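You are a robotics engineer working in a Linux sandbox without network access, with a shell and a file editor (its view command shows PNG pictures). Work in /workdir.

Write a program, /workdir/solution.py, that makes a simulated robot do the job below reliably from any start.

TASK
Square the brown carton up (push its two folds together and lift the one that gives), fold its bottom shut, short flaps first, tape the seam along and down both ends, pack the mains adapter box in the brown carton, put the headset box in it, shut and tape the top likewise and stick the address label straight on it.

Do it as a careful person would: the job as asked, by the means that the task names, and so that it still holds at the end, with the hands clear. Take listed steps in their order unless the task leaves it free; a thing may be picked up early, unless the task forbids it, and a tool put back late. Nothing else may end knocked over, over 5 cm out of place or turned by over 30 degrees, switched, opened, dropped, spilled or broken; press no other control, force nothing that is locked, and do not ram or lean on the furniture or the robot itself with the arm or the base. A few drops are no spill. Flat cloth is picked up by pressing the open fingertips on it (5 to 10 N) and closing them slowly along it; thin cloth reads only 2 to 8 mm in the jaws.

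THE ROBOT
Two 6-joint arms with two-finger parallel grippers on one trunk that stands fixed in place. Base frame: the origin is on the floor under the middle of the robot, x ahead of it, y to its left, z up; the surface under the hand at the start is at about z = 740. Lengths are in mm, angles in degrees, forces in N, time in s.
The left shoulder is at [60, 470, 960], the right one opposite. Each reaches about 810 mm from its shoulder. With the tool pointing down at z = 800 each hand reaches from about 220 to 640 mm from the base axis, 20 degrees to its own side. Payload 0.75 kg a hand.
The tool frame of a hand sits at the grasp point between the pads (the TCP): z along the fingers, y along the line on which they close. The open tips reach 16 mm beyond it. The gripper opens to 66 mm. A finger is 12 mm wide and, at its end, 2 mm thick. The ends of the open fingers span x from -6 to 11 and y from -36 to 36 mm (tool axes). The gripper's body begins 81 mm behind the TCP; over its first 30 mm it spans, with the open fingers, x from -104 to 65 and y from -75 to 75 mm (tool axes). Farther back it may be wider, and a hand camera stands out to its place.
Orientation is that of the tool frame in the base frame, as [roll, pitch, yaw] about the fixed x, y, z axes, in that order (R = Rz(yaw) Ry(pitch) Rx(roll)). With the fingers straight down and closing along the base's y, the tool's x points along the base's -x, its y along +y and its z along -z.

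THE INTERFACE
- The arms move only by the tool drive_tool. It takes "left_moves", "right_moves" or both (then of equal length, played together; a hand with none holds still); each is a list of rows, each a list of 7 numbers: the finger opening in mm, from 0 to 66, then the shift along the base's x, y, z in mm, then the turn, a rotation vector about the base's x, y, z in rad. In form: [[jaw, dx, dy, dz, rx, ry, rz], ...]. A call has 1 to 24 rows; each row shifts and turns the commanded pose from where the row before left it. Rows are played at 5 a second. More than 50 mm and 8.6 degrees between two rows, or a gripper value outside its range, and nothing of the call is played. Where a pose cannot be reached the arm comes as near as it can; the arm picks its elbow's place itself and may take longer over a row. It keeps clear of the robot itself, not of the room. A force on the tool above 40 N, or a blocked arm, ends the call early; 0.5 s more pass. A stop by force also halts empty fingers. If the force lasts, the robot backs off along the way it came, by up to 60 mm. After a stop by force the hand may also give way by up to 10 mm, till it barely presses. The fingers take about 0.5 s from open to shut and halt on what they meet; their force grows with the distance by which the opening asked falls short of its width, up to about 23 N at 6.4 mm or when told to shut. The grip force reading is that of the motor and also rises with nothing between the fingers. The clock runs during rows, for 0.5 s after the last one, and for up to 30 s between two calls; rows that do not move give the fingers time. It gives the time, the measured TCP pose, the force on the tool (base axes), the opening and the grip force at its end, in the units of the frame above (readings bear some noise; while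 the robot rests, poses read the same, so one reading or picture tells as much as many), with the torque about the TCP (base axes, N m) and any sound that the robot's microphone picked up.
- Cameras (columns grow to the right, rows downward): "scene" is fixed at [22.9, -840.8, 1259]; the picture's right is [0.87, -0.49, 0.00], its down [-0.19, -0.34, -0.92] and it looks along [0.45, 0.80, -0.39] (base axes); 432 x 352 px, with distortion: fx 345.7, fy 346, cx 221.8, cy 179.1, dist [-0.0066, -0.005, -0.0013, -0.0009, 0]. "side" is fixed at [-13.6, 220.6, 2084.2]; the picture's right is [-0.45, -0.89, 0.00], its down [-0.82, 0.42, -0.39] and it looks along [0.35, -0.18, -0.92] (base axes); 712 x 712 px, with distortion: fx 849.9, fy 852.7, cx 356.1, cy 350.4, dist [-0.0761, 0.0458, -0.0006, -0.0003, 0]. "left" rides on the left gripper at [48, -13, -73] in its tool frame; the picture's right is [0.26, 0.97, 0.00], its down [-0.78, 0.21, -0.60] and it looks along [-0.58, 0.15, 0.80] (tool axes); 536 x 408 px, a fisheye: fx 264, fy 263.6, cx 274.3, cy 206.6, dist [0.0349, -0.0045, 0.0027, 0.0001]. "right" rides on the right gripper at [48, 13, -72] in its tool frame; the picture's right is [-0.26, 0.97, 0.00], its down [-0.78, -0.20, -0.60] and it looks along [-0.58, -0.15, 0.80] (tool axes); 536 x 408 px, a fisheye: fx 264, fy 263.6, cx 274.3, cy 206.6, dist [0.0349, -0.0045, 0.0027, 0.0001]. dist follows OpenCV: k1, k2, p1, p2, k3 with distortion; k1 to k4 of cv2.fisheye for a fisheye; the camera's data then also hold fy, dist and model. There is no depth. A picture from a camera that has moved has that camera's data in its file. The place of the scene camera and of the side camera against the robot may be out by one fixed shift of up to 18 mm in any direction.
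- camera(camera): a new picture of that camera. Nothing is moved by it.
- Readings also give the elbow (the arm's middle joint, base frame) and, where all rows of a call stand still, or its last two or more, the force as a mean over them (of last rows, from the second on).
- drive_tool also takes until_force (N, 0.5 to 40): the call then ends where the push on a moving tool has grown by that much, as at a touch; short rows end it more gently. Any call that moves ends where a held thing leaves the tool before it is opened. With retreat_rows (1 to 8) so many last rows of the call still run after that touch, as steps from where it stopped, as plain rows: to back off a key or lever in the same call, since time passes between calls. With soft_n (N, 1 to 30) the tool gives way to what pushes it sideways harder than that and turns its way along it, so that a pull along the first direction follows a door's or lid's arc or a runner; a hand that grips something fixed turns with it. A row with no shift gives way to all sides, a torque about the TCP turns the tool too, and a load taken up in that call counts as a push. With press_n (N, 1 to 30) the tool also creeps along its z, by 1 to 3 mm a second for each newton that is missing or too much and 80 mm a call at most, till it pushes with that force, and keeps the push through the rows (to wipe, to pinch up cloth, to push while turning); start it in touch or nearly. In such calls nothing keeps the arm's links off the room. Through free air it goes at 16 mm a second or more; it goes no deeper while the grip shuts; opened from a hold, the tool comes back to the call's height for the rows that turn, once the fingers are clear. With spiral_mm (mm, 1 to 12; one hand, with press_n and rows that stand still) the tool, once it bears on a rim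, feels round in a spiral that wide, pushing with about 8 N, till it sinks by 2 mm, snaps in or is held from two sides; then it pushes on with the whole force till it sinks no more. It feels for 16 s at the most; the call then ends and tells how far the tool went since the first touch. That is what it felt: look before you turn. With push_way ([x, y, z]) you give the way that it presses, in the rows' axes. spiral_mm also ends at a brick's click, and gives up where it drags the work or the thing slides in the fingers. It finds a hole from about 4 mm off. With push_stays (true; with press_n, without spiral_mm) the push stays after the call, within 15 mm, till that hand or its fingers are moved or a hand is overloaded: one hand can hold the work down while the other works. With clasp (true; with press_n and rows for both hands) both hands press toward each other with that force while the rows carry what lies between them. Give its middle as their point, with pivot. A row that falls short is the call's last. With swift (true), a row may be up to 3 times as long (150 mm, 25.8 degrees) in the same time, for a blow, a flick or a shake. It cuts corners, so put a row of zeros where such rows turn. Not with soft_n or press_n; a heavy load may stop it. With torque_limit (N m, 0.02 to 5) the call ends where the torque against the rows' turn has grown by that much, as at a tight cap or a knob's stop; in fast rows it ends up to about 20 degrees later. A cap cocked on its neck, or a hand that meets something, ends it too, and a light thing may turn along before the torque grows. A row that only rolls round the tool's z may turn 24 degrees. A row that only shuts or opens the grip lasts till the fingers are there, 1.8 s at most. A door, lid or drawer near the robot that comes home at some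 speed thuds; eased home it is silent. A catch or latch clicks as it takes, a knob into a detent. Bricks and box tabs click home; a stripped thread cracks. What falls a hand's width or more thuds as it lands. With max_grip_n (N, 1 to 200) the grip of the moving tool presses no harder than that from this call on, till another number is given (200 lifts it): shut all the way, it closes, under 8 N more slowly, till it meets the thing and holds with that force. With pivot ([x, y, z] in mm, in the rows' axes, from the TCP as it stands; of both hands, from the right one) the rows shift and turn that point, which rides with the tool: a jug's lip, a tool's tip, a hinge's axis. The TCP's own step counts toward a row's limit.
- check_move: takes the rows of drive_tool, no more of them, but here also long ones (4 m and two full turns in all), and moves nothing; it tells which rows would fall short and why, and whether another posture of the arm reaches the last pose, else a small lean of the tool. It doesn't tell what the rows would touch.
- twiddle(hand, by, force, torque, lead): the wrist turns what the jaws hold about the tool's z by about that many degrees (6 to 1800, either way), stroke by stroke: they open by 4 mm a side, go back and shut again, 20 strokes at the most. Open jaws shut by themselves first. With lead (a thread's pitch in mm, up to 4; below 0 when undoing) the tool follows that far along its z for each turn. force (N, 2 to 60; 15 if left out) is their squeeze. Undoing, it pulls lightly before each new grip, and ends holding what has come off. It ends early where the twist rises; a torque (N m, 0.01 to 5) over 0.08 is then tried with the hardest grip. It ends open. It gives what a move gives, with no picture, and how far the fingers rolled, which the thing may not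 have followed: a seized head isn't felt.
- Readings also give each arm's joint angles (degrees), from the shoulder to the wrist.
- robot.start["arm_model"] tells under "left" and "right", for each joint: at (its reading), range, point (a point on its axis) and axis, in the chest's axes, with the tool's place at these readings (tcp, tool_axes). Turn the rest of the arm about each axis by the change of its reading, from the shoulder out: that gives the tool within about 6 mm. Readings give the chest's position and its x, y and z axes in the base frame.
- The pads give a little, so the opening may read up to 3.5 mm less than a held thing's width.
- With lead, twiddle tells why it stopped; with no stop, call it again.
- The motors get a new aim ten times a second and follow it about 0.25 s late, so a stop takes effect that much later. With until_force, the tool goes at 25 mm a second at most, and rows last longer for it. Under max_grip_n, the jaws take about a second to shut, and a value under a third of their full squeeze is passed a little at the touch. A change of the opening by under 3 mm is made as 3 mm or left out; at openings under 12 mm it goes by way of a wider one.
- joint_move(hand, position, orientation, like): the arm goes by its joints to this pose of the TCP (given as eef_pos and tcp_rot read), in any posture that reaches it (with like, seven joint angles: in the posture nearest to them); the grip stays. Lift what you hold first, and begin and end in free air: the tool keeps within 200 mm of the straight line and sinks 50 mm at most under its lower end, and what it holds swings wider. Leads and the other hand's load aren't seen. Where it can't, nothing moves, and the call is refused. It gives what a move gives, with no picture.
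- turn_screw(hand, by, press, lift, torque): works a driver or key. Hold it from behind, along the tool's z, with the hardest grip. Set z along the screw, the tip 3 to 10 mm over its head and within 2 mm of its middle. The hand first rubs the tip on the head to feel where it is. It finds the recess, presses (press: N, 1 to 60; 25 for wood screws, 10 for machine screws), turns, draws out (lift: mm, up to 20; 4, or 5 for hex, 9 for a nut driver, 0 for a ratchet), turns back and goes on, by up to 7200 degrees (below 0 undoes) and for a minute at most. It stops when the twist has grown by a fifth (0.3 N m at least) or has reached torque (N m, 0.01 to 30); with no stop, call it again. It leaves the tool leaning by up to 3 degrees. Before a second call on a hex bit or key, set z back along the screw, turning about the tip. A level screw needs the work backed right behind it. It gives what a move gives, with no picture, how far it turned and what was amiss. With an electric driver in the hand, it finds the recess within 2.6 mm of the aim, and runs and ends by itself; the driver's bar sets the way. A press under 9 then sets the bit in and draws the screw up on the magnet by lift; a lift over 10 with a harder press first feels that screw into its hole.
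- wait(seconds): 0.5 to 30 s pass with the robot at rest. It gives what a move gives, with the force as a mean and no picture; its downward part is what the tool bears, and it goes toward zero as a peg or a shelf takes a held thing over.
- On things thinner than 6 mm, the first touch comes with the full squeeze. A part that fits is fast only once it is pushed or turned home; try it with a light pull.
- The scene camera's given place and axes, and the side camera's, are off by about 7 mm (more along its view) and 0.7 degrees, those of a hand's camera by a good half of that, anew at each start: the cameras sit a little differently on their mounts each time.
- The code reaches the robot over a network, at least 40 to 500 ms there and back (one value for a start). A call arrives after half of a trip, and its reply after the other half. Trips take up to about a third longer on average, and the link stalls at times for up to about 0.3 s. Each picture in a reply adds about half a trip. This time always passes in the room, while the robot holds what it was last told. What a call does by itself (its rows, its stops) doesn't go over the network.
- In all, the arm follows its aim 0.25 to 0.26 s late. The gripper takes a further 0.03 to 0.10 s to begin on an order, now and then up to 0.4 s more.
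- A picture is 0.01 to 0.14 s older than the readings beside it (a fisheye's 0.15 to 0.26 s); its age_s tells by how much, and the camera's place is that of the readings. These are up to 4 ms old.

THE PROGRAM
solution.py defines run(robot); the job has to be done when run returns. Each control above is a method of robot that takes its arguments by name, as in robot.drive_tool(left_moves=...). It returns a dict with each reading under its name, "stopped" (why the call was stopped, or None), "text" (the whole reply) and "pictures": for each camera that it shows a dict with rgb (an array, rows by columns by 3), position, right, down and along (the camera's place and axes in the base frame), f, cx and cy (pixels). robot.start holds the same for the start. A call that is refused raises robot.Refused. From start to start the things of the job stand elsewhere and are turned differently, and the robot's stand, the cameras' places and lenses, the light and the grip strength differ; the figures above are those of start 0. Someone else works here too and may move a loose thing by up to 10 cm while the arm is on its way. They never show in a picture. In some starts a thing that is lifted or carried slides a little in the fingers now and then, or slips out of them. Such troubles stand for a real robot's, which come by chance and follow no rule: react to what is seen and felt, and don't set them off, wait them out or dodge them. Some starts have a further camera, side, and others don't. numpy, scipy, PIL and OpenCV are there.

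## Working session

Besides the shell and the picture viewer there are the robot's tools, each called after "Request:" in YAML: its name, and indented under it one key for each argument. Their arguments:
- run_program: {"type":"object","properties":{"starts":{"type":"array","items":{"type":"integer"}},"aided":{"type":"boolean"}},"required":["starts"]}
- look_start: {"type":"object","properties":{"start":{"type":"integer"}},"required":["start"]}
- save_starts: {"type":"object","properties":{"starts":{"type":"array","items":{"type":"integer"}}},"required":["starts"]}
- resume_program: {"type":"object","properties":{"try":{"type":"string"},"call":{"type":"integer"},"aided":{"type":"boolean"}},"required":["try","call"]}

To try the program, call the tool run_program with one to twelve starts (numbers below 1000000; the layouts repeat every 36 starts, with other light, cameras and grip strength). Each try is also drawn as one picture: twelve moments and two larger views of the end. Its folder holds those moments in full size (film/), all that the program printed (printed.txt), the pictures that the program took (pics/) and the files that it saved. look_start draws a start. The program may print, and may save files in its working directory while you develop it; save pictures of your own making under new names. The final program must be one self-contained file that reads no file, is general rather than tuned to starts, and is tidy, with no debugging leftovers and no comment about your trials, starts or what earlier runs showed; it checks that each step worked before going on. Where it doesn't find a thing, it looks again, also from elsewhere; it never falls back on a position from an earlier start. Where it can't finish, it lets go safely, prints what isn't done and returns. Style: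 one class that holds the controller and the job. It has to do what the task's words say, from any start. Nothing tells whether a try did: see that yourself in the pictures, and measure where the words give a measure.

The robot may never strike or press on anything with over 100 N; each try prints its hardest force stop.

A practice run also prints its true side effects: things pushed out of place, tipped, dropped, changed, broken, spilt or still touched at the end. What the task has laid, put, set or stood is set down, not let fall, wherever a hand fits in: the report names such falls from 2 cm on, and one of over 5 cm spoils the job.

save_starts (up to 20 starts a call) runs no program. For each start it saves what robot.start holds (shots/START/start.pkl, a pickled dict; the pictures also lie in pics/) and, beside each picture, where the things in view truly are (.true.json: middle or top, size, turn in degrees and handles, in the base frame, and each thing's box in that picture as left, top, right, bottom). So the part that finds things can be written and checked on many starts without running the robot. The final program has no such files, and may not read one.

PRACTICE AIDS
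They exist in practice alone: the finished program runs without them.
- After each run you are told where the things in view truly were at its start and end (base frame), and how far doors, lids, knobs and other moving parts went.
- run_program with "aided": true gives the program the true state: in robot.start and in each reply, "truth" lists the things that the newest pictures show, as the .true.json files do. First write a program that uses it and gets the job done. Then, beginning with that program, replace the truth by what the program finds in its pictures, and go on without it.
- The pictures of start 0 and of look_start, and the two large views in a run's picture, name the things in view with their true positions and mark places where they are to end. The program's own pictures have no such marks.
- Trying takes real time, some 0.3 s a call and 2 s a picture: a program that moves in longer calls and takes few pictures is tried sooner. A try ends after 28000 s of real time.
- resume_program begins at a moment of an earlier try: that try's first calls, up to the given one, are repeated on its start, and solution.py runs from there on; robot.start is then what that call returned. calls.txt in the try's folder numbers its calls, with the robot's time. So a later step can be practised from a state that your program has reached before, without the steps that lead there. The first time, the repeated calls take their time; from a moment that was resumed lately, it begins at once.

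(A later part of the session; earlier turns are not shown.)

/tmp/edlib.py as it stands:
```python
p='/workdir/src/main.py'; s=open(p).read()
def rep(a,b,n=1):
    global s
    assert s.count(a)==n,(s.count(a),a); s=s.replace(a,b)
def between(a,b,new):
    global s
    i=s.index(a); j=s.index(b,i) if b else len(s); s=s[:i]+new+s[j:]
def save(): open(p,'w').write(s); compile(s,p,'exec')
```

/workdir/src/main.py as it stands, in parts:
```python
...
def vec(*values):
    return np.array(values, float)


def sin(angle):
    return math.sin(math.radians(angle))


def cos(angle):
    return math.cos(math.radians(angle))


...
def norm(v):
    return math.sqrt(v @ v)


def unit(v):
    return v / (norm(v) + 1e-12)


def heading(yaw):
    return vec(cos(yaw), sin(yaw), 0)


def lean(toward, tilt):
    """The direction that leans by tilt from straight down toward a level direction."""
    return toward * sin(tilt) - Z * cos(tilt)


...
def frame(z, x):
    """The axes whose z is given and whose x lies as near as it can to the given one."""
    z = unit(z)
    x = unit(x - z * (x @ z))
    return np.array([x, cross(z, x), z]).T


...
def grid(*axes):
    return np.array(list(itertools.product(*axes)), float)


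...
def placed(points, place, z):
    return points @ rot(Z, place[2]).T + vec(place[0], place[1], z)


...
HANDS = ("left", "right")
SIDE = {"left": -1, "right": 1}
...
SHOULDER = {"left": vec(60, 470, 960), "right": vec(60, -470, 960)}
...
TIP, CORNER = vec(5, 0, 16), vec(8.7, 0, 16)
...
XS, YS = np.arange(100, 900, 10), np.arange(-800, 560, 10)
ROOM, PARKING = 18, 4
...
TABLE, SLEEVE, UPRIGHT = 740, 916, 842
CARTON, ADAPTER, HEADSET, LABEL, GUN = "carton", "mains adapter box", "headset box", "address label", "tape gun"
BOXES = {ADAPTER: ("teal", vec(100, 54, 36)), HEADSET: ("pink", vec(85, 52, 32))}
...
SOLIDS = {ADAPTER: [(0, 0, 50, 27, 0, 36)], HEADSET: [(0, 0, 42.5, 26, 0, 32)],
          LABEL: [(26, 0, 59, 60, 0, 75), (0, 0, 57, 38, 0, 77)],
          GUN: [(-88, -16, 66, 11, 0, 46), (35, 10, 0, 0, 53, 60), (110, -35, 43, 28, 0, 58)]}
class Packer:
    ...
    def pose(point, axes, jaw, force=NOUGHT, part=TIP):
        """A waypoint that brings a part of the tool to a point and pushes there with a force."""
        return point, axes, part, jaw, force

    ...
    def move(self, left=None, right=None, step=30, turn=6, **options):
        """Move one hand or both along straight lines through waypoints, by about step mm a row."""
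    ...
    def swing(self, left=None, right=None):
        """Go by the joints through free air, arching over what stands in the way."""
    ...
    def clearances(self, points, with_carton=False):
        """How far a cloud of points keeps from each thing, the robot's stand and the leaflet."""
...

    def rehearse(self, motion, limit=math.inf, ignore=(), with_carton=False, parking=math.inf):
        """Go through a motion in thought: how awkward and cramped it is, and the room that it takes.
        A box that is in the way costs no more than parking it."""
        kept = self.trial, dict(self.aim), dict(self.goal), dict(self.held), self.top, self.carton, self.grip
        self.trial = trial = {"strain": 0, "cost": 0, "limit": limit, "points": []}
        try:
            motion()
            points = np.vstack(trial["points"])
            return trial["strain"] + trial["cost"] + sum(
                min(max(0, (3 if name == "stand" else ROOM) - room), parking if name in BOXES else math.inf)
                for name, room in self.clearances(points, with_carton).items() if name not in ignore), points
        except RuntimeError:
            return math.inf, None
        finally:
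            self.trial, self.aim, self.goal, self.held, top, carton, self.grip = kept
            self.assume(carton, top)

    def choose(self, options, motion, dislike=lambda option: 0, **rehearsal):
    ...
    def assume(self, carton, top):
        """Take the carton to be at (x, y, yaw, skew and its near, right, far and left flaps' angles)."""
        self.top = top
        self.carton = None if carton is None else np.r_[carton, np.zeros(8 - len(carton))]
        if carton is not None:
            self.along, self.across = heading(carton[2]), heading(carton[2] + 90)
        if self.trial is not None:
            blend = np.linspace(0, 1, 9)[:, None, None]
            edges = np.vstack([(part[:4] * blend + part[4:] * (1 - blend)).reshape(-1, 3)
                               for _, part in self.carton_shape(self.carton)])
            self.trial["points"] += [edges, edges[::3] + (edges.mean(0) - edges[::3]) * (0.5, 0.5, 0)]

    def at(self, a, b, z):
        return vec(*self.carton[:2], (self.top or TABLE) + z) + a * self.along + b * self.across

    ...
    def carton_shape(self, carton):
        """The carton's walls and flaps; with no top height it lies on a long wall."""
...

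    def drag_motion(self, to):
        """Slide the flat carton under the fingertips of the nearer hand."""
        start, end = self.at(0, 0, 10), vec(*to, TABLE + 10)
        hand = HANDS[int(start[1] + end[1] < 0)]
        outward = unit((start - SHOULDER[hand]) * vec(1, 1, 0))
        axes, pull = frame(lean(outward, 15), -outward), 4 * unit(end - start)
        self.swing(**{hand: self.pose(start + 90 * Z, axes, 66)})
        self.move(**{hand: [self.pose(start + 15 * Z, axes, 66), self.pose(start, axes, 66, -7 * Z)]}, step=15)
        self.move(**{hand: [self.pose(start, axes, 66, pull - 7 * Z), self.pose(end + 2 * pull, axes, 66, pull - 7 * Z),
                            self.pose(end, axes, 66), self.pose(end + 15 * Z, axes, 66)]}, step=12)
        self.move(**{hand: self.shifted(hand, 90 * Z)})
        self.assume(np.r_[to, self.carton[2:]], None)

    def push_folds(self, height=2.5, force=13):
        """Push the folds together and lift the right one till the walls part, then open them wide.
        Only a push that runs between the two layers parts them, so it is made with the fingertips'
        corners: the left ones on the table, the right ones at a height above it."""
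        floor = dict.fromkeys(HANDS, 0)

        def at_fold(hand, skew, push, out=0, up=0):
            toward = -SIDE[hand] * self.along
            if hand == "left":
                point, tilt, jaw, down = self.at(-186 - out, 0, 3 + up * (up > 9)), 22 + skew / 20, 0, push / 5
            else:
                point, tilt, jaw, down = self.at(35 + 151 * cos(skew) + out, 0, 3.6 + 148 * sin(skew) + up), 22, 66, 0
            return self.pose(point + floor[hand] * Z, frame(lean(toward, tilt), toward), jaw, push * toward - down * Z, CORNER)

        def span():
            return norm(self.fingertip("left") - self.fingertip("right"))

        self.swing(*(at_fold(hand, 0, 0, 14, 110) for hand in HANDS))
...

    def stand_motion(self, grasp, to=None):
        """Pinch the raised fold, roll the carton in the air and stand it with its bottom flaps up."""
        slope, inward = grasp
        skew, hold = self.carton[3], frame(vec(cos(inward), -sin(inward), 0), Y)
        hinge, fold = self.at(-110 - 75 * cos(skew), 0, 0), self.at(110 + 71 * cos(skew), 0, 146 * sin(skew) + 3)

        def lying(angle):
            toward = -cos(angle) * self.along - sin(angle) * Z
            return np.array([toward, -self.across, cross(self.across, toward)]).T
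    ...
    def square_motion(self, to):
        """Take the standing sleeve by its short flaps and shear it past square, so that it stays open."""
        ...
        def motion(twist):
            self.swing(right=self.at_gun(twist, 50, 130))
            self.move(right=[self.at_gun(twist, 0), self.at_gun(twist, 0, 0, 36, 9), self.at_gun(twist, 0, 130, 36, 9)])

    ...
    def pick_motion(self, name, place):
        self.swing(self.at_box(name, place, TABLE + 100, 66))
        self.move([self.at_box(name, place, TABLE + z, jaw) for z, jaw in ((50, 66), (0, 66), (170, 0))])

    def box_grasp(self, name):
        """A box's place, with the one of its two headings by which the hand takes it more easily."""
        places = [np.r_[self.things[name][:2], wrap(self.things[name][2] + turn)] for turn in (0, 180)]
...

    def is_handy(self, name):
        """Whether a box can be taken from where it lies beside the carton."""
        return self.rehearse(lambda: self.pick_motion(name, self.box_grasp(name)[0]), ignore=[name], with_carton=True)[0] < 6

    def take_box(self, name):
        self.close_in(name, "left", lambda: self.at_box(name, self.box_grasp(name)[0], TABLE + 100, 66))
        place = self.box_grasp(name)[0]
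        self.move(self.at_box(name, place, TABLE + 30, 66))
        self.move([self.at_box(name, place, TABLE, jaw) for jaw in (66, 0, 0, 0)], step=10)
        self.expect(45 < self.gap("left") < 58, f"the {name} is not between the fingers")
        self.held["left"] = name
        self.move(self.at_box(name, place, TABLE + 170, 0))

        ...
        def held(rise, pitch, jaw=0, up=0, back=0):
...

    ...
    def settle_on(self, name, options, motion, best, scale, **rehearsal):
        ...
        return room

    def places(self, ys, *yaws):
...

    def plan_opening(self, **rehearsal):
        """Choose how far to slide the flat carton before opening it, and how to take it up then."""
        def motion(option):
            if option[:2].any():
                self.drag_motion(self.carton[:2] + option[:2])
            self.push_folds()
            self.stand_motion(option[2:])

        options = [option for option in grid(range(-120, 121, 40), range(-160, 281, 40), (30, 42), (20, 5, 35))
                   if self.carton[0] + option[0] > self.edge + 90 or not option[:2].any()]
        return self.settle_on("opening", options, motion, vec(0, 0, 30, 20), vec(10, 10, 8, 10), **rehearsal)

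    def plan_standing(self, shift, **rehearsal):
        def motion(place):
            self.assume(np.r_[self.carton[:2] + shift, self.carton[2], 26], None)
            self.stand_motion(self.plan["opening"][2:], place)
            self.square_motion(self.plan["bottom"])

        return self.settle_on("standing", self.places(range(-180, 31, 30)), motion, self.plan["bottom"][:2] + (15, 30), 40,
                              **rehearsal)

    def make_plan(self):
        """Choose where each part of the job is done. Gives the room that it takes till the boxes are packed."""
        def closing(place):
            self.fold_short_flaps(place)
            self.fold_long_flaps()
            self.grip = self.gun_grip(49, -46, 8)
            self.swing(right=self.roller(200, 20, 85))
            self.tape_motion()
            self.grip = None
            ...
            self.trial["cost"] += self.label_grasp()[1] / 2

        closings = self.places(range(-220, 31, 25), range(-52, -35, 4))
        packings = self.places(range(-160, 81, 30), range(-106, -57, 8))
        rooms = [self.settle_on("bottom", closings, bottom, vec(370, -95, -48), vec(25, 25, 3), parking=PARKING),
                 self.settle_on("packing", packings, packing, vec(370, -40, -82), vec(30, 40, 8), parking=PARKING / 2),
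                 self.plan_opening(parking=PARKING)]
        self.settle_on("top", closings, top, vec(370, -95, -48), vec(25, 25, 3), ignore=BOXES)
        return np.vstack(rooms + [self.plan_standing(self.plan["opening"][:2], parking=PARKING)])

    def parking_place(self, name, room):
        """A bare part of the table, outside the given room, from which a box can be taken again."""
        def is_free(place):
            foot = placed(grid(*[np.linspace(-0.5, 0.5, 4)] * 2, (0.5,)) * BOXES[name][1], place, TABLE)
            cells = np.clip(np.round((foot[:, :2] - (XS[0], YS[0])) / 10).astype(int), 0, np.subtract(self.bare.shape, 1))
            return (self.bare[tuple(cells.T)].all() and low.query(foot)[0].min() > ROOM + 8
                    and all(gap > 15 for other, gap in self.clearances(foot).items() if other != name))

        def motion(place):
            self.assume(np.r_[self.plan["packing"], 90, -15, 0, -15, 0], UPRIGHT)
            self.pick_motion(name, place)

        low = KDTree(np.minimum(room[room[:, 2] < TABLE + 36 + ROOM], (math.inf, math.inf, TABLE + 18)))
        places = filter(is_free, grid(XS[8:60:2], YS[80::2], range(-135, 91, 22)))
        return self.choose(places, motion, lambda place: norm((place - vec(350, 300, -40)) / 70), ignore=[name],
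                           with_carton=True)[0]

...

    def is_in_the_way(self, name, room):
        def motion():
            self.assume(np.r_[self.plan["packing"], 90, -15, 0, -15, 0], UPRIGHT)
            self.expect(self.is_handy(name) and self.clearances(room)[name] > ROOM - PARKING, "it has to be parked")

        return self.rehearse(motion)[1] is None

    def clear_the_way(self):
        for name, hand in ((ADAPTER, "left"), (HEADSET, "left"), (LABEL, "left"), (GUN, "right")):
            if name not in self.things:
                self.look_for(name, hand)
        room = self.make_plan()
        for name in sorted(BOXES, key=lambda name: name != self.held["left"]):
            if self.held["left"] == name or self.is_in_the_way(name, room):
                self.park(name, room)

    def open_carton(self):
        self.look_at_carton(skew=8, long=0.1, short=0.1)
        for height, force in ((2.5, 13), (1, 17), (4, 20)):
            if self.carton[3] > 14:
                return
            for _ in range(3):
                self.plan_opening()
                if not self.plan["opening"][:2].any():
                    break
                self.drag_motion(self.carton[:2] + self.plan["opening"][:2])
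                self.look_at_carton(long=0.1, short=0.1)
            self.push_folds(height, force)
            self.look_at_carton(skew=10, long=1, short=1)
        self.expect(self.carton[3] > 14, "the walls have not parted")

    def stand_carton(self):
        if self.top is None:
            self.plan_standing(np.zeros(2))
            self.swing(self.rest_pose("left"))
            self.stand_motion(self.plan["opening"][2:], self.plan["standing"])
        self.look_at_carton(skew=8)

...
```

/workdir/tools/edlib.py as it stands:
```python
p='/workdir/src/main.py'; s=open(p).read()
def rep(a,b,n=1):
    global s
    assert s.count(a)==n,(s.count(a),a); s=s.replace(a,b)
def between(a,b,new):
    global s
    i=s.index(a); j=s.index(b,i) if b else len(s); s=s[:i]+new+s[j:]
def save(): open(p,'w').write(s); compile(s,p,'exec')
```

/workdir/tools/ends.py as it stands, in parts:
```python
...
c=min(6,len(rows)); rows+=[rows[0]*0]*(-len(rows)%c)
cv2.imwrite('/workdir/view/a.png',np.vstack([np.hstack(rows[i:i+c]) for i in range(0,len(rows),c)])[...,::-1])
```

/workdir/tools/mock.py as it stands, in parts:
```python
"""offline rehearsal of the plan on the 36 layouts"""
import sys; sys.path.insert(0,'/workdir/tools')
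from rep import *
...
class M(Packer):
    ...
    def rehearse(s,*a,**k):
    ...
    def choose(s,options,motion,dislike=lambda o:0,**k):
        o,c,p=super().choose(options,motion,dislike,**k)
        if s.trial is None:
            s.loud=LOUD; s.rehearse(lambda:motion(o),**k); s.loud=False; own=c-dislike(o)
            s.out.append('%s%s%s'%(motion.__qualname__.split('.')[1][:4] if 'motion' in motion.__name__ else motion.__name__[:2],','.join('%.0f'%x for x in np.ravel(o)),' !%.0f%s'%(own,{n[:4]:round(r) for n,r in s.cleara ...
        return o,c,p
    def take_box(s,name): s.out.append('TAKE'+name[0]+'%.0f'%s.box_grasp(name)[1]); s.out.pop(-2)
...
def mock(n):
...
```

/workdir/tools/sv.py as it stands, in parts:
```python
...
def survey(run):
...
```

```bash
cd /workdir; cat > /tmp/e.py <<'E'
import sys; sys.path.insert(0,'/workdir/tools')
from edlib import *
rep('''        kept = self.trial, dict(self.aim), dict(self.goal), dict(self.held), self.top, self.carton, self.grip
''','''        kept = dict(vars(self), aim=dict(self.aim), goal=dict(self.goal), held=dict(self.held))
''')
rep('''            self.trial, self.aim, self.goal, self.held, top, carton, self.grip = kept
            self.assume(carton, top)
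''','''            vars(self).update(kept)
''')
rep('''        self.trial = trial = {"strain": 0, "cost": 0, "limit": limit, "points": []}
        try:
            motion()
''','''        try:
            if beside is not None:
                self.assume(np.r_[beside, 90, -15, 0, -15, 0], UPRIGHT)
            self.trial = trial = {"strain": 0, "cost": 0, "limit": limit, "points": []}
            motion()
''')
rep("ignore=(), with_carton=False, parking=math.inf):","ignore=(), with_carton=False, beside=None, parking=math.inf):")
rep('''        A box that is in the way costs no more than parking it."""''','''        It may be done beside the open carton at a place. A box in the way costs no more than parking it."""''')
rep('''        def motion(place):
            self.assume(np.r_[self.plan["packing"], 90, -15, 0, -15, 0], UPRIGHT)
            self.pick_motion(name, place)

''','')
rep('''        return self.choose(places, motion, lambda place: norm((place - vec(350, 300, -40)) / 70), ignore=[name],
                           with_carton=True)[0]''','''        return self.choose(places, lambda place: self.pick_motion(name, place), lambda place: norm(place - (350, 300, -40)) / 70,
                           ignore=[name], with_carton=True, beside=self.plan["packing"])[0]''')
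between('''    def is_in_the_way(self''','''    def clear_the_way''','')
between('''    def is_handy(self''','''    def take_box(self''','''    def is_handy(self, name, **rehearsal):
        """Whether a box can be taken from where it lies beside the carton."""
        return self.rehearse(lambda: self.pick_motion(name, self.box_grasp(name)[0]), ignore=[name], with_carton=True,
                             **rehearsal)[0] < 6

''')
rep('''            if self.held["left"] == name or self.is_in_the_way(name, room):''','''            if (self.held["left"] == name or self.clearances(room)[name] < ROOM - PARKING
                    or not self.is_handy(name, beside=self.plan["packing"])):''')
save()
E
python3 /tmp/e.py; export OMP_NUM_THREADS=1; LOUD=1 python3 tools/mock.py 21 35 14 | cut -c1-220 | awk '!s[$0]++' | head -70
```

```text
    ('fold_short_flaps', 942) left [ 63.  41.  30.   0. 107.  86.] slack 3 {}
    ('tape_motion', 1120) right [ 97.  53.  30. -69.  96.  17.] slack 3 {}
    ('push_folds', 854) left [  76.   35.  101.  -21.   25. -138.] slack 0 {'stand': -23}
    ('push_folds', 856) left [  76.   38.  100.  -23.   23. -136.] slack 0 {'stand': -34}
    ('push_folds', 860) left [  76.   38.  100.  -23.   24. -137.] slack 0 {'stand': -34}
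    ('push_folds', 860) left [  76.   39.   97.  -21.   25. -138.] slack 0 {'stand': -34}
    ('push_folds', 862) left [  76.   39.   98.  -22.   24. -138.] slack 0 {'stand': -35}
    ('push_folds', 862) left [  76.   39.   98.  -22.   24. -137.] slack 0 {'stand': -35}
    ('push_folds', 862) left [  76.   39.   99.  -25.   23. -135.] slack 0 {'stand': -38}
    ('push_folds', 865) left [  76.   39.   99.  -26.   22. -134.] slack 0 {'stand': -39}
    ('push_folds', 865) left [  76.   39.  100.  -27.   22. -132.] slack 0 {'stand': -40}
    ('push_folds', 865) left [  76.   39.  100.  -29.   21. -130.] slack 0 {'stand': -42}
    ('push_folds', 865) left [  76.   39.  101.  -32.   20. -127.] slack 0 {'stand': -44}
    ('push_folds', 865) left [  76.   39.  100.  -30.   20. -129.] slack 0 {'stand': -43}
    ('push_folds', 865) left [  76.   39.  100.  -28.   21. -132.] slack 0 {'stand': -41}
    ('push_folds', 865) left [  76.   38.  100.  -27.   21. -132.] slack 0 {'stand': -39}
    ('push_folds', 865) left [  77.   35.  103.  -26.   23. -133.] slack 0 {'stand': -27}
    ('pick_motion', 1190) left [  46.    7.  120.   -0.   53. -171.] slack 0 {}
    ('pick_motion', 1191) left [  46.   14.  123.   -0.   43. -171.] slack 0 {}
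    ('pick_motion', 1191) left [  46.   22.  124.   -0.   34. -171.] slack 0 {}
    ('pick_motion', 1191) left [  46.    0.  113.   -0.   66. -171.] slack 0 {}
21 20s bo370,-95,-48 pa340,-70,-82 !6 plan-40,0,42,20 !58{stan: -55} to355,-120,-52 plan385,-90 !53{stan: -50} <l340,320,-3 TAKEm1 <l580,320,-3 TAKEh3
    ('push_folds', 852) left [ 60.   7. 126.   3.  23. 174.] slack 2 {}
    ('push_folds', 854) left [ 60.  23. 126.   9.   9. 168.] slack 0 {'stand': -2}
    ('push_folds', 856) left [ 60.  26. 126.  12.   6. 164.] slack 0 {'stand': -15}
    ('push_folds', 860) left [ 60.  27. 126.  12.   6. 165.] slack 0 {'stand': -15}
    ('push_folds', 860) left [ 60.  27. 124.  10.   7. 167.] slack 0 {'stand': -14}
    ('push_folds', 862) left [ 60.  27. 124.  11.   6. 166.] slack 0 {'stand': -15}
    ('push_folds', 862) left [ 60.  27. 124.  12.   6. 165.] slack 0 {'stand': -15}
    ('push_folds', 862) left [ 60.  27. 125.  16.   5. 161.] slack 0 {'stand': -15}
    ('push_folds', 865) left [ 60.  27. 125.  19.   4. 158.] slack 0 {'stand': -16}
    ('push_folds', 865) left [ 60.  27. 126.  24.   3. 153.] slack 0 {'stand': -16}
    ('push_folds', 865) left [ 60.  27. 126.  39.   2. 138.] slack 0 {'stand': -16}
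    ('push_folds', 865) left [ 60.  27. 127.  72.   2. 104.] slack 0 {'stand': -17}
    ('push_folds', 865) left [ 60.  27. 126.  47.   2. 130.] slack 0 {'stand': -16}
    ('push_folds', 865) left [ 60.  27. 126.  28.   3. 149.] slack 0 {'stand': -16}
    ('push_folds', 865) left [ 60.  27. 126.  25.   3. 152.] slack 0 {'stand': -17}
    ('push_folds', 865) left [ 60.  23. 129.  15.   5. 161.] slack 0 {'stand': -5}
    ('push_folds', 869) left [ 59.   2. 128.   3.  27. 174.] slack 0 {}
    ('pick_motion', 1191) left [ 36.  14. 121.  -0.  44. 120.] slack 0 {'address l': 2}
    ('pick_motion', 1191) left [ 36.  22. 123.  -0.  35. 120.] slack 0 {'address l': -8}
35 18s bo370,-95,-48 pa340,-70,-82 !10 plan40,80,30,20 !36{stan: -22} to355,-120,-52 plan385,-60 !22{stan: -19} <l340,360,-47 TAKEm1 <l280,280,-47 TAKEh26
    ('fold_short_flaps', 942) left [ 65.  40.  31.   0. 102.  83.] slack 7 {}
    ('fold_short_flaps', 948) left [ 65.  48.  30.   1. 102. 108.] slack 3 {}
    ('fold_short_flaps', 948) left [ 65.  47.  32.   1.  99. 108.] slack 5 {}
    ('fold_short_flaps', 948) left [ 65.  48.  31.   0.  97. 107.] slack 4 {}
    ('tape_motion', 1120) right [ 97.  53.  29. -69. 100.  18.] slack 3 {}
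    ('push_folds', 854) left [ 52.  62.  47.  20.  59. 121.] slack 0 {'address l': 0}
    ('push_folds', 856) left [ 52.  64.  46.  20.  57. 121.] slack 0 {'address l': -4}
    ('push_folds', 856) right [-16.  20. 142.  50.  29.  39.] slack 0 {'tape gun': 9}
    ('push_folds', 860) left [ 52.  64.  45.  20.  58. 121.] slack 0 {'address l': -4}
    ('push_folds', 860) left [ 52.  66.  41.  19.  59. 122.] slack 0 {'address l': -4}
    ('push_folds', 860) right [-16.  19. 142.  50.  29.  40.] slack 0 {'tape gun': 11}
    ('push_folds', 862) left [ 52.  66.  42.  20.  59. 122.] slack 0 {'address l': -5}
    ('push_folds', 862) left [ 52.  66.  43.  20.  58. 122.] slack 0 {'address l': -5}
    ('push_folds', 862) left [ 52.  65.  44.  21.  57. 121.] slack 0 {'address l': -6}
    ('push_folds', 865) left [ 52.  65.  45.  22.  57. 120.] slack 0 {'address l': -7}
    ('push_folds', 865) left [ 52.  65.  45.  22.  56. 120.] slack 0 {'address l': -7}
    ('push_folds', 865) left [ 52.  64.  46.  23.  55. 119.] slack 0 {'address l': -8}
    ('push_folds', 865) left [ 51.  64.  47.  24.  54. 118.] slack 0 {'address l': -10}
    ('push_folds', 865) left [ 52.  64.  46.  24.  55. 118.] slack 0 {'address l': -9}
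    ('push_folds', 865) left [ 52.  65.  45.  23.  56. 119.] slack 0 {'address l': -8}
    ('push_folds', 865) left [ 52.  64.  46.  22.  56. 119.] slack 0 {'address l': -7}
    ('push_folds', 865) left [ 51.  60.  51.  22.  56. 118.] slack 0 {'address l': 0}
    ('fold_short_flaps', 948) left [ 68.  56.  30.   1.  94. 106.] slack 3 {}
14 24s bo355,-120,-52 !8 pa340,-70,-82 !8 plan40,40,30,5 !43{addr: -10, tape: 9} to340,-145,-52 !6 plan340,-120 !25{addr: -3} <l400,220,-47 TAKEm0 <l500,220,-47 TAKEh0
```

```bash
cd /workdir; cat > /tmp/e.py <<'E'
import sys; sys.path.insert(0,'/workdir/tools')
from edlib import *
between('''    def drag_motion(self''','''    def push_folds(self''','''    def drag_motion(self, shift):
        """Slide the flat carton under the fingertips of the nearer hand, or of both if it is to turn."""
        now = self.carton[:3]
        hands = HANDS if shift[2] else [HANDS[int(2 * now[1] + shift[1] < 0)]]

        def press(hand, share, up=0, down=0, pull=0):
            start, point, end = (placed(100 * SIDE[hand] * (len(hands) - 1) * X, now + part * shift, TABLE + 10)
                                 for part in (0, share, 1))
            outward = unit((start - SHOULDER[hand]) * vec(1, 1, 0))
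            return self.pose(point + up * Z + 2 * pull * unit(end - start), frame(lean(outward, 15), -outward), 66,
                             pull * unit(end - start) - down * Z)

        self.swing(**{hand: press(hand, 0, 90) for hand in hands})
        for step, stages in ((15, [(0, 15), (0, 0, 7)]), (12, [(0, 0, 7, 3), (1, 0, 7, 3), (1,), (1, 15)]), (30, [(1, 105)])):
            self.move(**{hand: [press(hand, *stage) for stage in stages] for hand in hands}, step=step)
        for share in (0.5, 1):
            self.assume(np.r_[now + share * shift, 2], None)

''')
between('''    def plan_opening(self''','''    def make_plan(self''','''    def plan_opening(self, **rehearsal):
        """Choose how far to slide and turn the flat carton before opening it."""
        def motion(shift):
            if shift.any():
                self.drag_motion(shift)
            self.push_folds()
            self.stand_motion(self.fold_grasp())

        shifts = [shift for shift in grid(range(-120, 121, 40), range(-160, 281, 40), range(-36, 37, 12))
                  if self.carton[0] + shift[0] > self.edge + 90 or not shift.any()]
        return self.settle_on("opening", shifts, motion, 0, vec(16, 16, 5), **rehearsal)

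    def fold_grasp(self):
        return self.choose(grid((30, 42), (20, 5, 35)), self.stand_motion, lambda grasp: norm(grasp - (30, 20)) / 9,
                           ignore=BOXES)[0]

    def plan_standing(self, shift, **rehearsal):
        def motion(place):
            self.assume(np.r_[self.carton[:3] + shift, 26], None)
            self.stand_motion(self.fold_grasp(), place)
            self.square_motion(self.plan["bottom"])

        return self.settle_on("standing", self.places(range(-180, 31, 30)), motion, self.plan["bottom"][:2] + (15, 30), 40,
                              **rehearsal)

''')
rep('''self.plan_standing(self.plan["opening"][:2], parking''','''self.plan_standing(self.plan["opening"], parking''')
rep("def stand_motion(self, grasp, to=None)","def stand_motion(self, grasp, to=None)")
rep('''                if not self.plan["opening"][:2].any():
                    break
                self.drag_motion(self.carton[:2] + self.plan["opening"][:2])''','''                if not self.plan["opening"].any():
                    break
                self.drag_motion(self.plan["opening"])''')
rep('''self.plan_standing(np.zeros(2))''','''self.plan_standing(0)''')
rep('''self.stand_motion(self.plan["opening"][2:], self.plan["standing"])''','''self.stand_motion(self.fold_grasp(), self.plan["standing"])''')
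save()
E
python3 /tmp/e.py; sed -i "s/s.out.append('%s%s%s'%(motion.__qualname__.split('.')\[1\]\[:4\] if 'motion' in motion.__name__ else motion.__name__\[:2\]/s.out.append('%s%s%s'%(motion.__qualname__.split('.')[1][5:7] if 'motion' in motion.__name__ else motion.__name__[:2].replace('<l','P')/" tools/mock.py; cat > tools/mall.sh <<'E'
export OMP_NUM_THREADS=1; cd /workdir; (timeout 560 python3 tools/mock.py $(seq 0 17) > /tmp/m1 2>&1 & timeout 560 python3 tools/mock.py $(seq 18 35) > /tmp/m2 2>&1; wait); cat /tmp/m1 /tmp/m2
E
bash tools/mall.sh
```

```text
0 9s bo345,-95,-44 pa345,-70,-82 op-80,40,24 !10 to375,-95,-48 st360,-150 P300,300,-69 TAKEm0
1 13s bo370,-95,-48 pa340,-70,-82 op-80,40,-12 to355,-120,-48 st385,-30 P340,300,-47 TAKEm0 P400,360,-25 TAKEh0
2 13s bo370,-95,-48 !7 pa340,-70,-82 !8 op40,120,0 !10 to355,-120,-48 st385,-60 !24{addr: -2} P440,200,-3 TAKEm0 P560,200,85 TAKEh0
3 9s bo409,-95,-48 !8 pa409,-10,-106 !12 op-40,0,0 to409,-95,-48 st424,-90 !6 P360,300,-47 TAKEm0 P420,360,-25 TAKEh0
4 13s bo347,-95,-44 pa362,-40,-98 op0,40,0 !10 to377,-95,-48 st362,-60 P340,320,-47 TAKEm0 P420,360,-47 TAKEh1
5 10s bo370,-95,-48 pa370,-40,-98 op-80,40,0 !10{addr: 14, stan: 1} to370,-95,-48 st355,30 !5{stan: 2} P320,360,-91 TAKEm0
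6 19s bo370,-95,-48 pa340,-70,-82 !6 op-120,-40,-12 !21{addr: 11, tape: 8} to370,-95,-48 st370,-30 !5 P340,300,-47 TAKEm0 P400,360,-25 TAKEh0
7 12s bo363,-95,-48 !7 pa363,-40,-98 !10 op-40,80,0 to378,-95,-48 st363,-60 !6 P520,260,-3 TAKEm0 P620,240,63 !13 TAKEh1
8 20s bo370,-95,-48 pa340,-70,-90 op40,0,-12 !13{tape: 9} to355,-120,-48 !12 st385,-30 P280,360,-25 TAKEh0
9 12s bo405,-95,-52 !11 pa405,-40,-98 !16 op-120,40,0 to405,-95,-48 st420,-60 !10 P340,260,-91 TAKEm1 P500,280,-3 TAKEh0
10 35s bo361,-95,-48 !7 pa361,-40,-90 !9 op-40,40,0 !11{addr: 11} to376,-120,-48 !28 st376,-60 !6 P560,240,-69 TAKEm0
11 7s bo397,-95,-48 !7 pa412,-10,-106 op-40,40,0 to397,-95,-48 st412,-60 P580,240,85 TAKEh0
12 13s bo357,-95,-44 !6 pa357,-40,-90 !10 op-80,80,0 !5 to372,-95,-48 st372,-90 P500,220,-3 TAKEm3 P660,200,-135 !22 TAKEh1
13 12s bo374,-95,-48 !8 pa359,-40,-90 !8 op0,40,0 to374,-95,-48 st389,-60 P660,240,-69 !6 TAKEm0 P520,40,63 !37{addr: 6} TAKEh1
14 25s bo355,-120,-52 !8 pa340,-70,-82 !8 op0,0,0 !50{addr: 1, stan: -23} to340,-145,-52 !6 st340,-120 !54{addr: -3, stan: -27} P400,220,-47 TAKEm0 P500,220,-47 TAKEh0
15 15s bo368,-95,-48 pa353,-40,-90 !8 op40,40,0 to353,-120,-48 st368,-120 P340,320,-47 TAKEm0 P420,360,-47 TAKEh0
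16 21s bo370,-95,-48 pa355,-40,-90 op0,-40,-24 !13{tape: 14, stan: -2} to355,-70,-48 !6 st340,-180 !5{stan: -1} P360,320,-47 TAKEh0
17 12s bo370,-95,-48 pa340,-40,-90 op-40,0,0 !8{tape: 14} to355,-120,-48 st355,-60 P280,340,-69 TAKEm0 P380,340,-47 TAKEh9
18 8s bo395,-95,-48 !6 pa395,-70,-90 !10 op-40,0,12 to395,-95,-48 st410,-60 P340,300,-47 TAKEm0
19 10s bo347,-95,-44 pa347,-70,-82 !7 op0,80,0 to377,-95,-48 st362,-60 P320,320,19 TAKEm0
20 9s bo370,-95,-48 pa340,-70,-90 op0,80,0 to355,-120,-52 st400,-90 P340,300,-47 TAKEh0
21 22s bo370,-95,-48 pa340,-70,-82 !6 op-40,80,-24 !27{stan: -16} to355,-120,-52 st385,-60 !15{stan: -8} P340,320,-3 TAKEm1 P580,320,-3 TAKEh3
22 15s bo363,-95,-48 !7 pa363,-40,-98 !12 op-40,160,0 !8 to363,-120,-48 st378,-60 !8 P500,200,-91 TAKEm0 P580,200,85 !6 TAKEh21
23 20s bo364,-95,-48 !7 pa349,-70,-98 !10 op0,0,0 !29{stan: -10, leaf: 2} to349,-120,-48 st379,-60 !8 P360,260,-3 TAKEm0 P480,260,-3 TAKEh1
24 20s bo340,-95,-44 pa340,-40,-90 !6 op-40,80,0 !16{addr: 6} to355,-120,-52 st355,-60 !8{addr: 14} P380,340,-47 TAKEh0
25 20s bo370,-95,-48 pa340,-70,-98 !7 op-40,0,-36 !10 to340,-120,-48 st400,-90 P340,280,-3 TAKEm9 P460,280,-25 TAKEh0
26 9s bo403,-95,-48 !7 pa403,-10,-106 !7 op0,40,0 to403,-95,-48 st418,-60 !5 P340,300,-47 TAKEh0
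27 14s bo340,-95,-44 pa355,-40,-90 op-80,40,-12 !9{tape: 13} to355,-120,-52 st355,30 P360,360,-25 TAKEh0
28 10s bo401,-95,-48 !11 pa401,-40,-98 !11 op-40,40,0 to401,-95,-48 st416,-90 !5 P320,240,-91 TAKEm0 P540,240,-47 TAKEh0
29 11s bo345,-95,-44 pa345,-70,-82 op-40,80,0 to375,-95,-48 st360,-60 P340,340,-3 TAKEm0
30 13s bo370,-95,-48 pa340,-70,-82 op-40,40,0 !10 to355,-120,-48 st385,-60 P400,360,-47 TAKEm0 P300,320,-25 TAKEh2
31 10s bo443,-95,-52 !12 pa443,-40,-106 !17 op0,40,-12 !9 to443,-95,-52 !5 st473,-60 !7 P380,300,-47 TAKEh8
32 15s bo345,-95,-44 pa360,-40,-90 !6 op-80,-40,36 !17{tape: 11} to375,-95,-48 st345,-30 P440,360,-47 TAKEh13
33 15s bo366,-95,-48 pa351,-40,-90 !8 op-40,80,0 !8 to351,-120,-44 st381,-60 P380,300,-25 TAKEm0 P280,300,-113 TAKEh1
34 10s bo428,-95,-52 !10 pa413,-10,-106 !8 op-40,120,0 !5 to413,-95,-48 st443,-60 !9 P360,280,-47 TAKEm0 P540,300,-25 TAKEh0
35 24s bo370,-95,-48 pa340,-70,-82 !10 op80,0,-12 !35{tape: 9, stan: -10, leaf: 7} to355,-120,-52 st370,-30 !14{tape: 4} P340,360,-47 TAKEm1 P280,280,-47 TAKEh26
```

```bash
cd /workdir; cat > tools/lay.py <<'E'
"""lay.py layouts...: plot layout and the low part of the planned rooms"""
import sys; sys.path.insert(0,'/workdir/tools')
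from mock import *
k=.42; W,H=int(1150*k),int(720*k); ims=[]; WH=os.environ.get('WH','opening').split(',')
for n in map(int,sys.argv[1:]):
    s=mock(n); im=np.full((H,W,3),255,np.uint8); px=lambda p:(int((500-p[1])*k),int((830-p[0])*k))
    for i,j in np.argwhere(s.bare): cv2.circle(im,px((XS[i],YS[j])),3,(220,255,220),-1)
    rooms={}; so=s.settle_on
    def settle(name,*a,**kw): rooms[name]=so(name,*a,**kw); return rooms[name]
    s.settle_on=settle; T0=dict(s.things)
    if WH==['opening']: s.plan_opening(parking=PARKING)
    else: s.clear_the_way()
    def box(c,x0,x1,y0,y1,col,t=1): cv2.polylines(im,[np.array([px(placed(vec(x,y,0),c,0)) for x,y in((x0,y0),(x1,y0),(x1,y1),(x0,y1))])],True,col,t)
    for w,col in zip(WH,((0,0,255),(255,0,0),(0,150,150))):
        P=rooms[w]
        for p in P[P[:,2]<TABLE+float(os.environ.get('H',90))]: cv2.circle(im,px(p),1,col if p[2]<TABLE+54 else tuple((255+c)//2+20 for c in col),-1)
    for T,t in((T0,2),(s.things,1)):
        for name,pl in T.items():
            for u,v,hu,hv,r,h in SOLIDS[name]: box(pl,u-hu-r,u+hu+r,v-hv-r,v+hv+r,{ADAPTER:(160,160,0),HEADSET:(200,0,255)}.get(name,(0,0,0)),t)
    box(s.carton,-186,186,-125,125,(0,100,200),2); cv2.line(im,px((182,500)),px((182,-700)),(0,0,0)); cv2.putText(im,'%d %s'%(n,s.plan['opening']),(2,14),0,.5,(0,0,255),1); cv2.rectangle(im,(0,0),(W-1,H-1),(0,0,0),1); ims.append(im)
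ims+=[ims[0]*0]*(-len(ims)%3)
cv2.imwrite('/workdir/view/a.png',np.vstack([np.hstack(ims[i:i+3]) for i in range(0,len(ims),3)]))
E
python3 tools/lay.py 2 6 14 21 23 35
```

```text
(no output)
```

View /workdir/view/a.png

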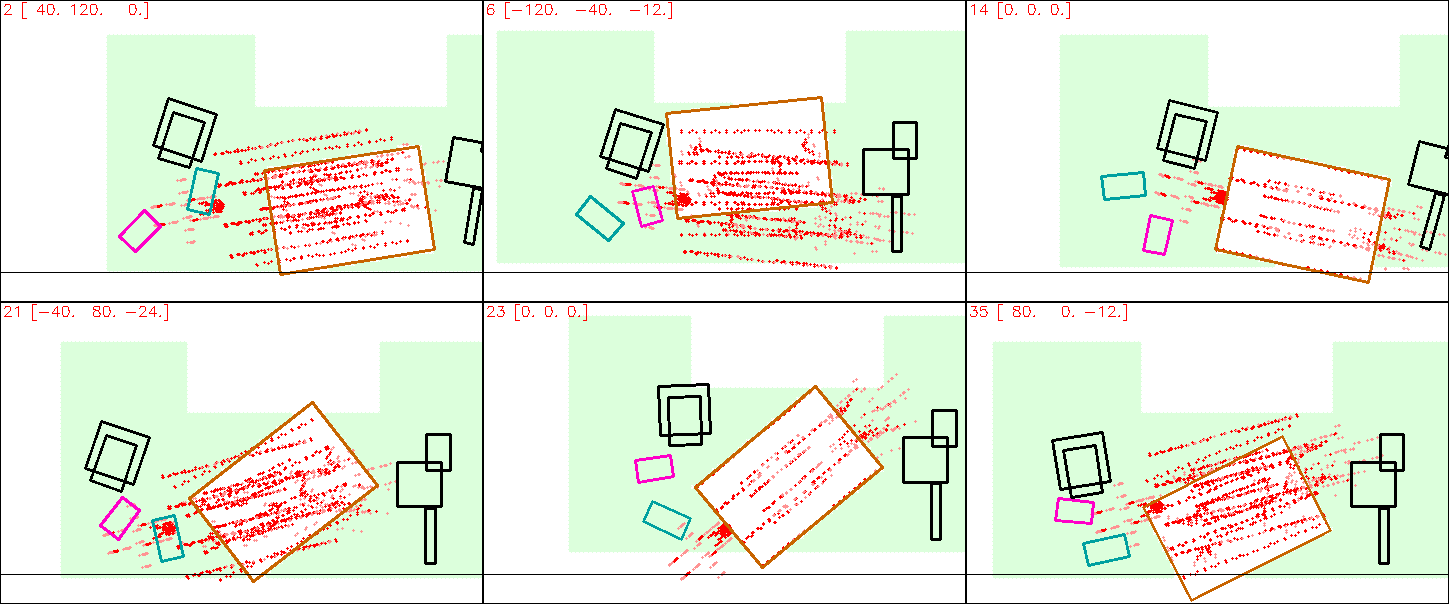

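```bash
cd /workdir; cat > /tmp/t.py <<'E'
import sys; sys.path.insert(0,'/workdir/tools')
from mock import *
for n,shifts in ((23,[(0,0,-36),(-40,40,-36),(-40,0,-48)]),(14,[(0,0,24),(0,40,24),(40,40,12)]),(21,[(0,40,-36),(-40,40,-36)]),(35,[(40,0,-24),(40,40,-36)]),(6,[(-120,0,-12),(-120,40,-12)])):
    s=mock(n); print(n,s.carton[:3],'edge',s.edge,'gun known','blue tape gun' in LAY[n]['T'],s.things[GUN])
    for sh in shifts:
        sh=vec(*sh); out=[]
        def a(): s.drag_motion(sh)
        def b(): s.carton=np.r_[s.carton[:3]+sh,s.carton[3:]]; s.along,s.across=heading(s.carton[2]),heading(s.carton[2]+90); s.push_folds()
        def c(): s.assume(np.r_[s.carton[:3]+sh,26],None); s.stand_motion(s.fold_grasp())
        for m in (a,b,c):
            cost,p=s.rehearse(m,ignore=BOXES); out.append('%.0f%s'%(cost,{k[:4]:round(r) for k,r in s.clearances(p).items() if r<(3 if k=='stand' else 18) and k not in BOXES} if p is not None else ''))
        print('  ',sh,*out)
E
python3 /tmp/t.py
```

```text
23 [ 413.2 -228.5  -50. ] edge 234.0 gun known False [ 419.  -563.5    0. ]
   [  0.   0. -36.] 40{'addr': -3} 47{'addr': -5, 'tape': -6} 15{'addr': 3}
   [-40.  40. -36.] 29{'addr': 5} 37{'addr': 5, 'tape': -6} 13{'addr': 5}
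   [-40.   0. -48.] 16{} 23{'addr': 4, 'tape': 8} 0{}
14 [ 319.4 -301.4 -102. ] edge 190.0 gun known True [ 392. -618.  -15.]
   [ 0.  0. 24.] inf 50{'tape': -6, 'stan': -23} 25{'stan': -22}
   [ 0. 40. 24.] inf 50{'tape': -6, 'stan': -23} 25{'stan': -22}
   [40. 40. 12.] inf 41{'addr': -2, 'tape': -3} 12{'addr': 6}
21 [ 378.2 -174.1  -52. ] edge 176.0 gun known False [ 361.  -509.1    0. ]
   [  0.  40. -36.] 7{'leaf': 11} 46{'addr': -4, 'tape': -6} 0{}
   [-40.  40. -36.] 7{'stan': -4} 24{'tape': -6} 0{}
35 [ 314.  -144.8  -63. ] edge 176.0 gun known False [ 361.  -479.8    0. ]
   [ 40.   0. -24.] 19{'stan': -16} 29{'addr': 13, 'tape': -6} 12{'stan': -9}
   [ 40.  40. -36.] 3{'stan': 0} 51{'addr': -33} 0{}
6 [ 453.8 -134.6  -84. ] edge 200.0 gun known False [ 385.  -469.6    0. ]
   [-120.    0.  -12.] 0{} 35{'addr': -8, 'tape': 8} 0{}
   [-120.   40.  -12.] 11{'addr': 7} 28{'addr': -10} 0{}
```

```bash
cd /workdir; cat > /tmp/e.py <<'E'
import sys; sys.path.insert(0,'/workdir/tools')
from edlib import *
rep("def push_folds(self, height=2.5, force=13):","def push_folds(self, twist, height=2.5, force=13):")
rep('''corners: the left ones on the table, the right ones at a height above it."""''','''corners: the left ones on the table, turned by a twist, the right ones at a height above it."""''')
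between('''            toward = -SIDE[hand] * self.along
            if hand == "left":''','''        def span():''','''            if hand == "left":
                toward, point = heading(self.carton[2] + twist), self.at(-186 - out, 0, 3 + up * (up > 9))
                tilt, jaw, force = 22 + skew / 20 + abs(twist) / 5, 0, push * (self.along - Z / 5)
            else:
                toward, point = -self.along, self.at(35 + 151 * cos(skew) + out, 0, 3.6 + 148 * sin(skew) + up)
                tilt, jaw, force = 22, 66, -push * self.along
            return self.pose(point + floor[hand] * Z, frame(lean(toward, tilt), toward), jaw, force, CORNER)

''')
between('''    def plan_opening(self''','''    def fold_grasp(self''','''    def plan_opening(self, **rehearsal):
        """Choose how far to slide and turn the flat carton before opening it, and the left hand's twist."""
        def motion(option):
            if option[:3].any():
                self.drag_motion(option[:3])
            self.push_folds(option[3])
            self.stand_motion(self.fold_grasp())

        shifts = grid(range(-120, 121, 40), range(-160, 281, 40), range(-30, 31, 15), (-25, 0, 25))
        options = [option for option in shifts if self.carton[0] + option[0] > self.edge + 90 or not option[:3].any()]
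        return self.settle_on("opening", options, motion, 0, vec(16, 16, 4, 7), **rehearsal)

''')
rep('''self.plan_standing(self.plan["opening"], parking''','''self.plan_standing(self.plan["opening"][:3], parking''')
rep('''                if not self.plan["opening"].any():
                    break
                self.drag_motion(self.plan["opening"])''','''                if not self.plan["opening"][:3].any():
                    break
                self.drag_motion(self.plan["opening"][:3])''')
rep("self.push_folds(height, force)",'self.push_folds(self.plan["opening"][3], height, force)')
rep('''            edges = np.vstack([(part[:4] * blend + part[4:] * (1 - blend)).reshape(-1, 3)
                               for _, part in self.carton_shape(self.carton)])
''','''            edges = np.vstack([(part[:4] * blend + part[4:] * (1 - blend)).reshape(-1, 3)
                               for _, part in self.carton_shape(self.carton)])
            edges = edges[edges[:, 0] > 190]
''')
save()
E
python3 /tmp/e.py; python3 - <<'E'
import sys; sys.path.insert(0,'/workdir/tools')
from sv import *
for r in sorted(glob.glob('/workdir/runs/085_*'))+['/workdir/runs/083_start17']:
    s,V,_=survey(os.path.basename(r)); b=s.backdrop; m=b<1000
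    print(r[-7:],'edge',s.edge,'carton',s.carton[:3].round(),'gun',s.things[GUN].round(),'feeder',s.things[LABEL].round(),'leaflet',b[(YS>-450)&(YS<100)][::5], 'end',YS[s.bare.sum(0)>8].max())
E
```

```text
_start0 edge 240.0 carton [ 474. -136.  -88.] gun [ 516. -510.   -0.] feeder [581. 139.  14.] leaflet [ 695  705  705  705  705  715  715  715 1000 1000 1000] end 350
start12 edge 230.0 carton [ 450. -318. -100.] gun [ 443. -649.   -7.] feeder [528. 105.  -7.] leaflet [ 635  635  645  655  665  675  685  695 1000 1000 1000] end 250
start31 edge 340.0 carton [ 479. -129.  -83.] gun [ 543. -448.   32.] feeder [685. 253.  14.] leaflet [1000 1000 1000 1000  825  825  815  815  805  805  805] end 450
start39 edge 290.0 carton [ 456. -151.  -99.] gun [ 588. -475.   -6.] feeder [618. 146. -38.] leaflet [1000 1000 1000 1000  745  745  745  745  745  755  755] end 400
start41 edge 190.0 carton [ 417.  -69. -101.] gun [ 394. -441.   33.] feeder [537. 200.  14.] leaflet [1000 1000  635  635  635  635  635  635  635  635  635] end 390
start45 edge 290.0 carton [ 502. -277.  -81.] gun [ 503. -598.    8.] feeder [580. 120.  12.] leaflet [ 755  755  745  735  735  725  715  715 1000 1000 1000] end 290
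start56 edge 180.0 carton [ 360. -209.  -86.] gun [ 455. -504.   15.] feeder [530. 134.  18.] leaflet [865 865 635 635 625 625 625 615 615 615 865] end 350
start58 edge 240.0 carton [ 417. -296.  -75.] gun [ 498. -555.   25.] feeder [572.  40.  10.] leaflet [1000  705  705  705  705  705  715  715  715 1000 1000] end 260
start62 edge 290.0 carton [ 426. -128.  -96.] gun [ 542. -398.   30.] feeder [609. 175.  10.] leaflet [1000 1000 1000  765  755  755  755  745  745  745  735] end 360
start64 edge 290.0 carton [ 427. -282.  -87.] gun [ 527. -605.    8.] feeder [635. 102. -22.] leaflet [ 765  755  755  745  745  735  735  735 1000 1000 1000] end 290
start17 edge 190.0 carton [363. -81. -91.] gun [ 392. -419.    9.] feeder [483. 246.  -1.] leaflet [865 865 865 655 655 655 655 655 655 655 655] end 440
```

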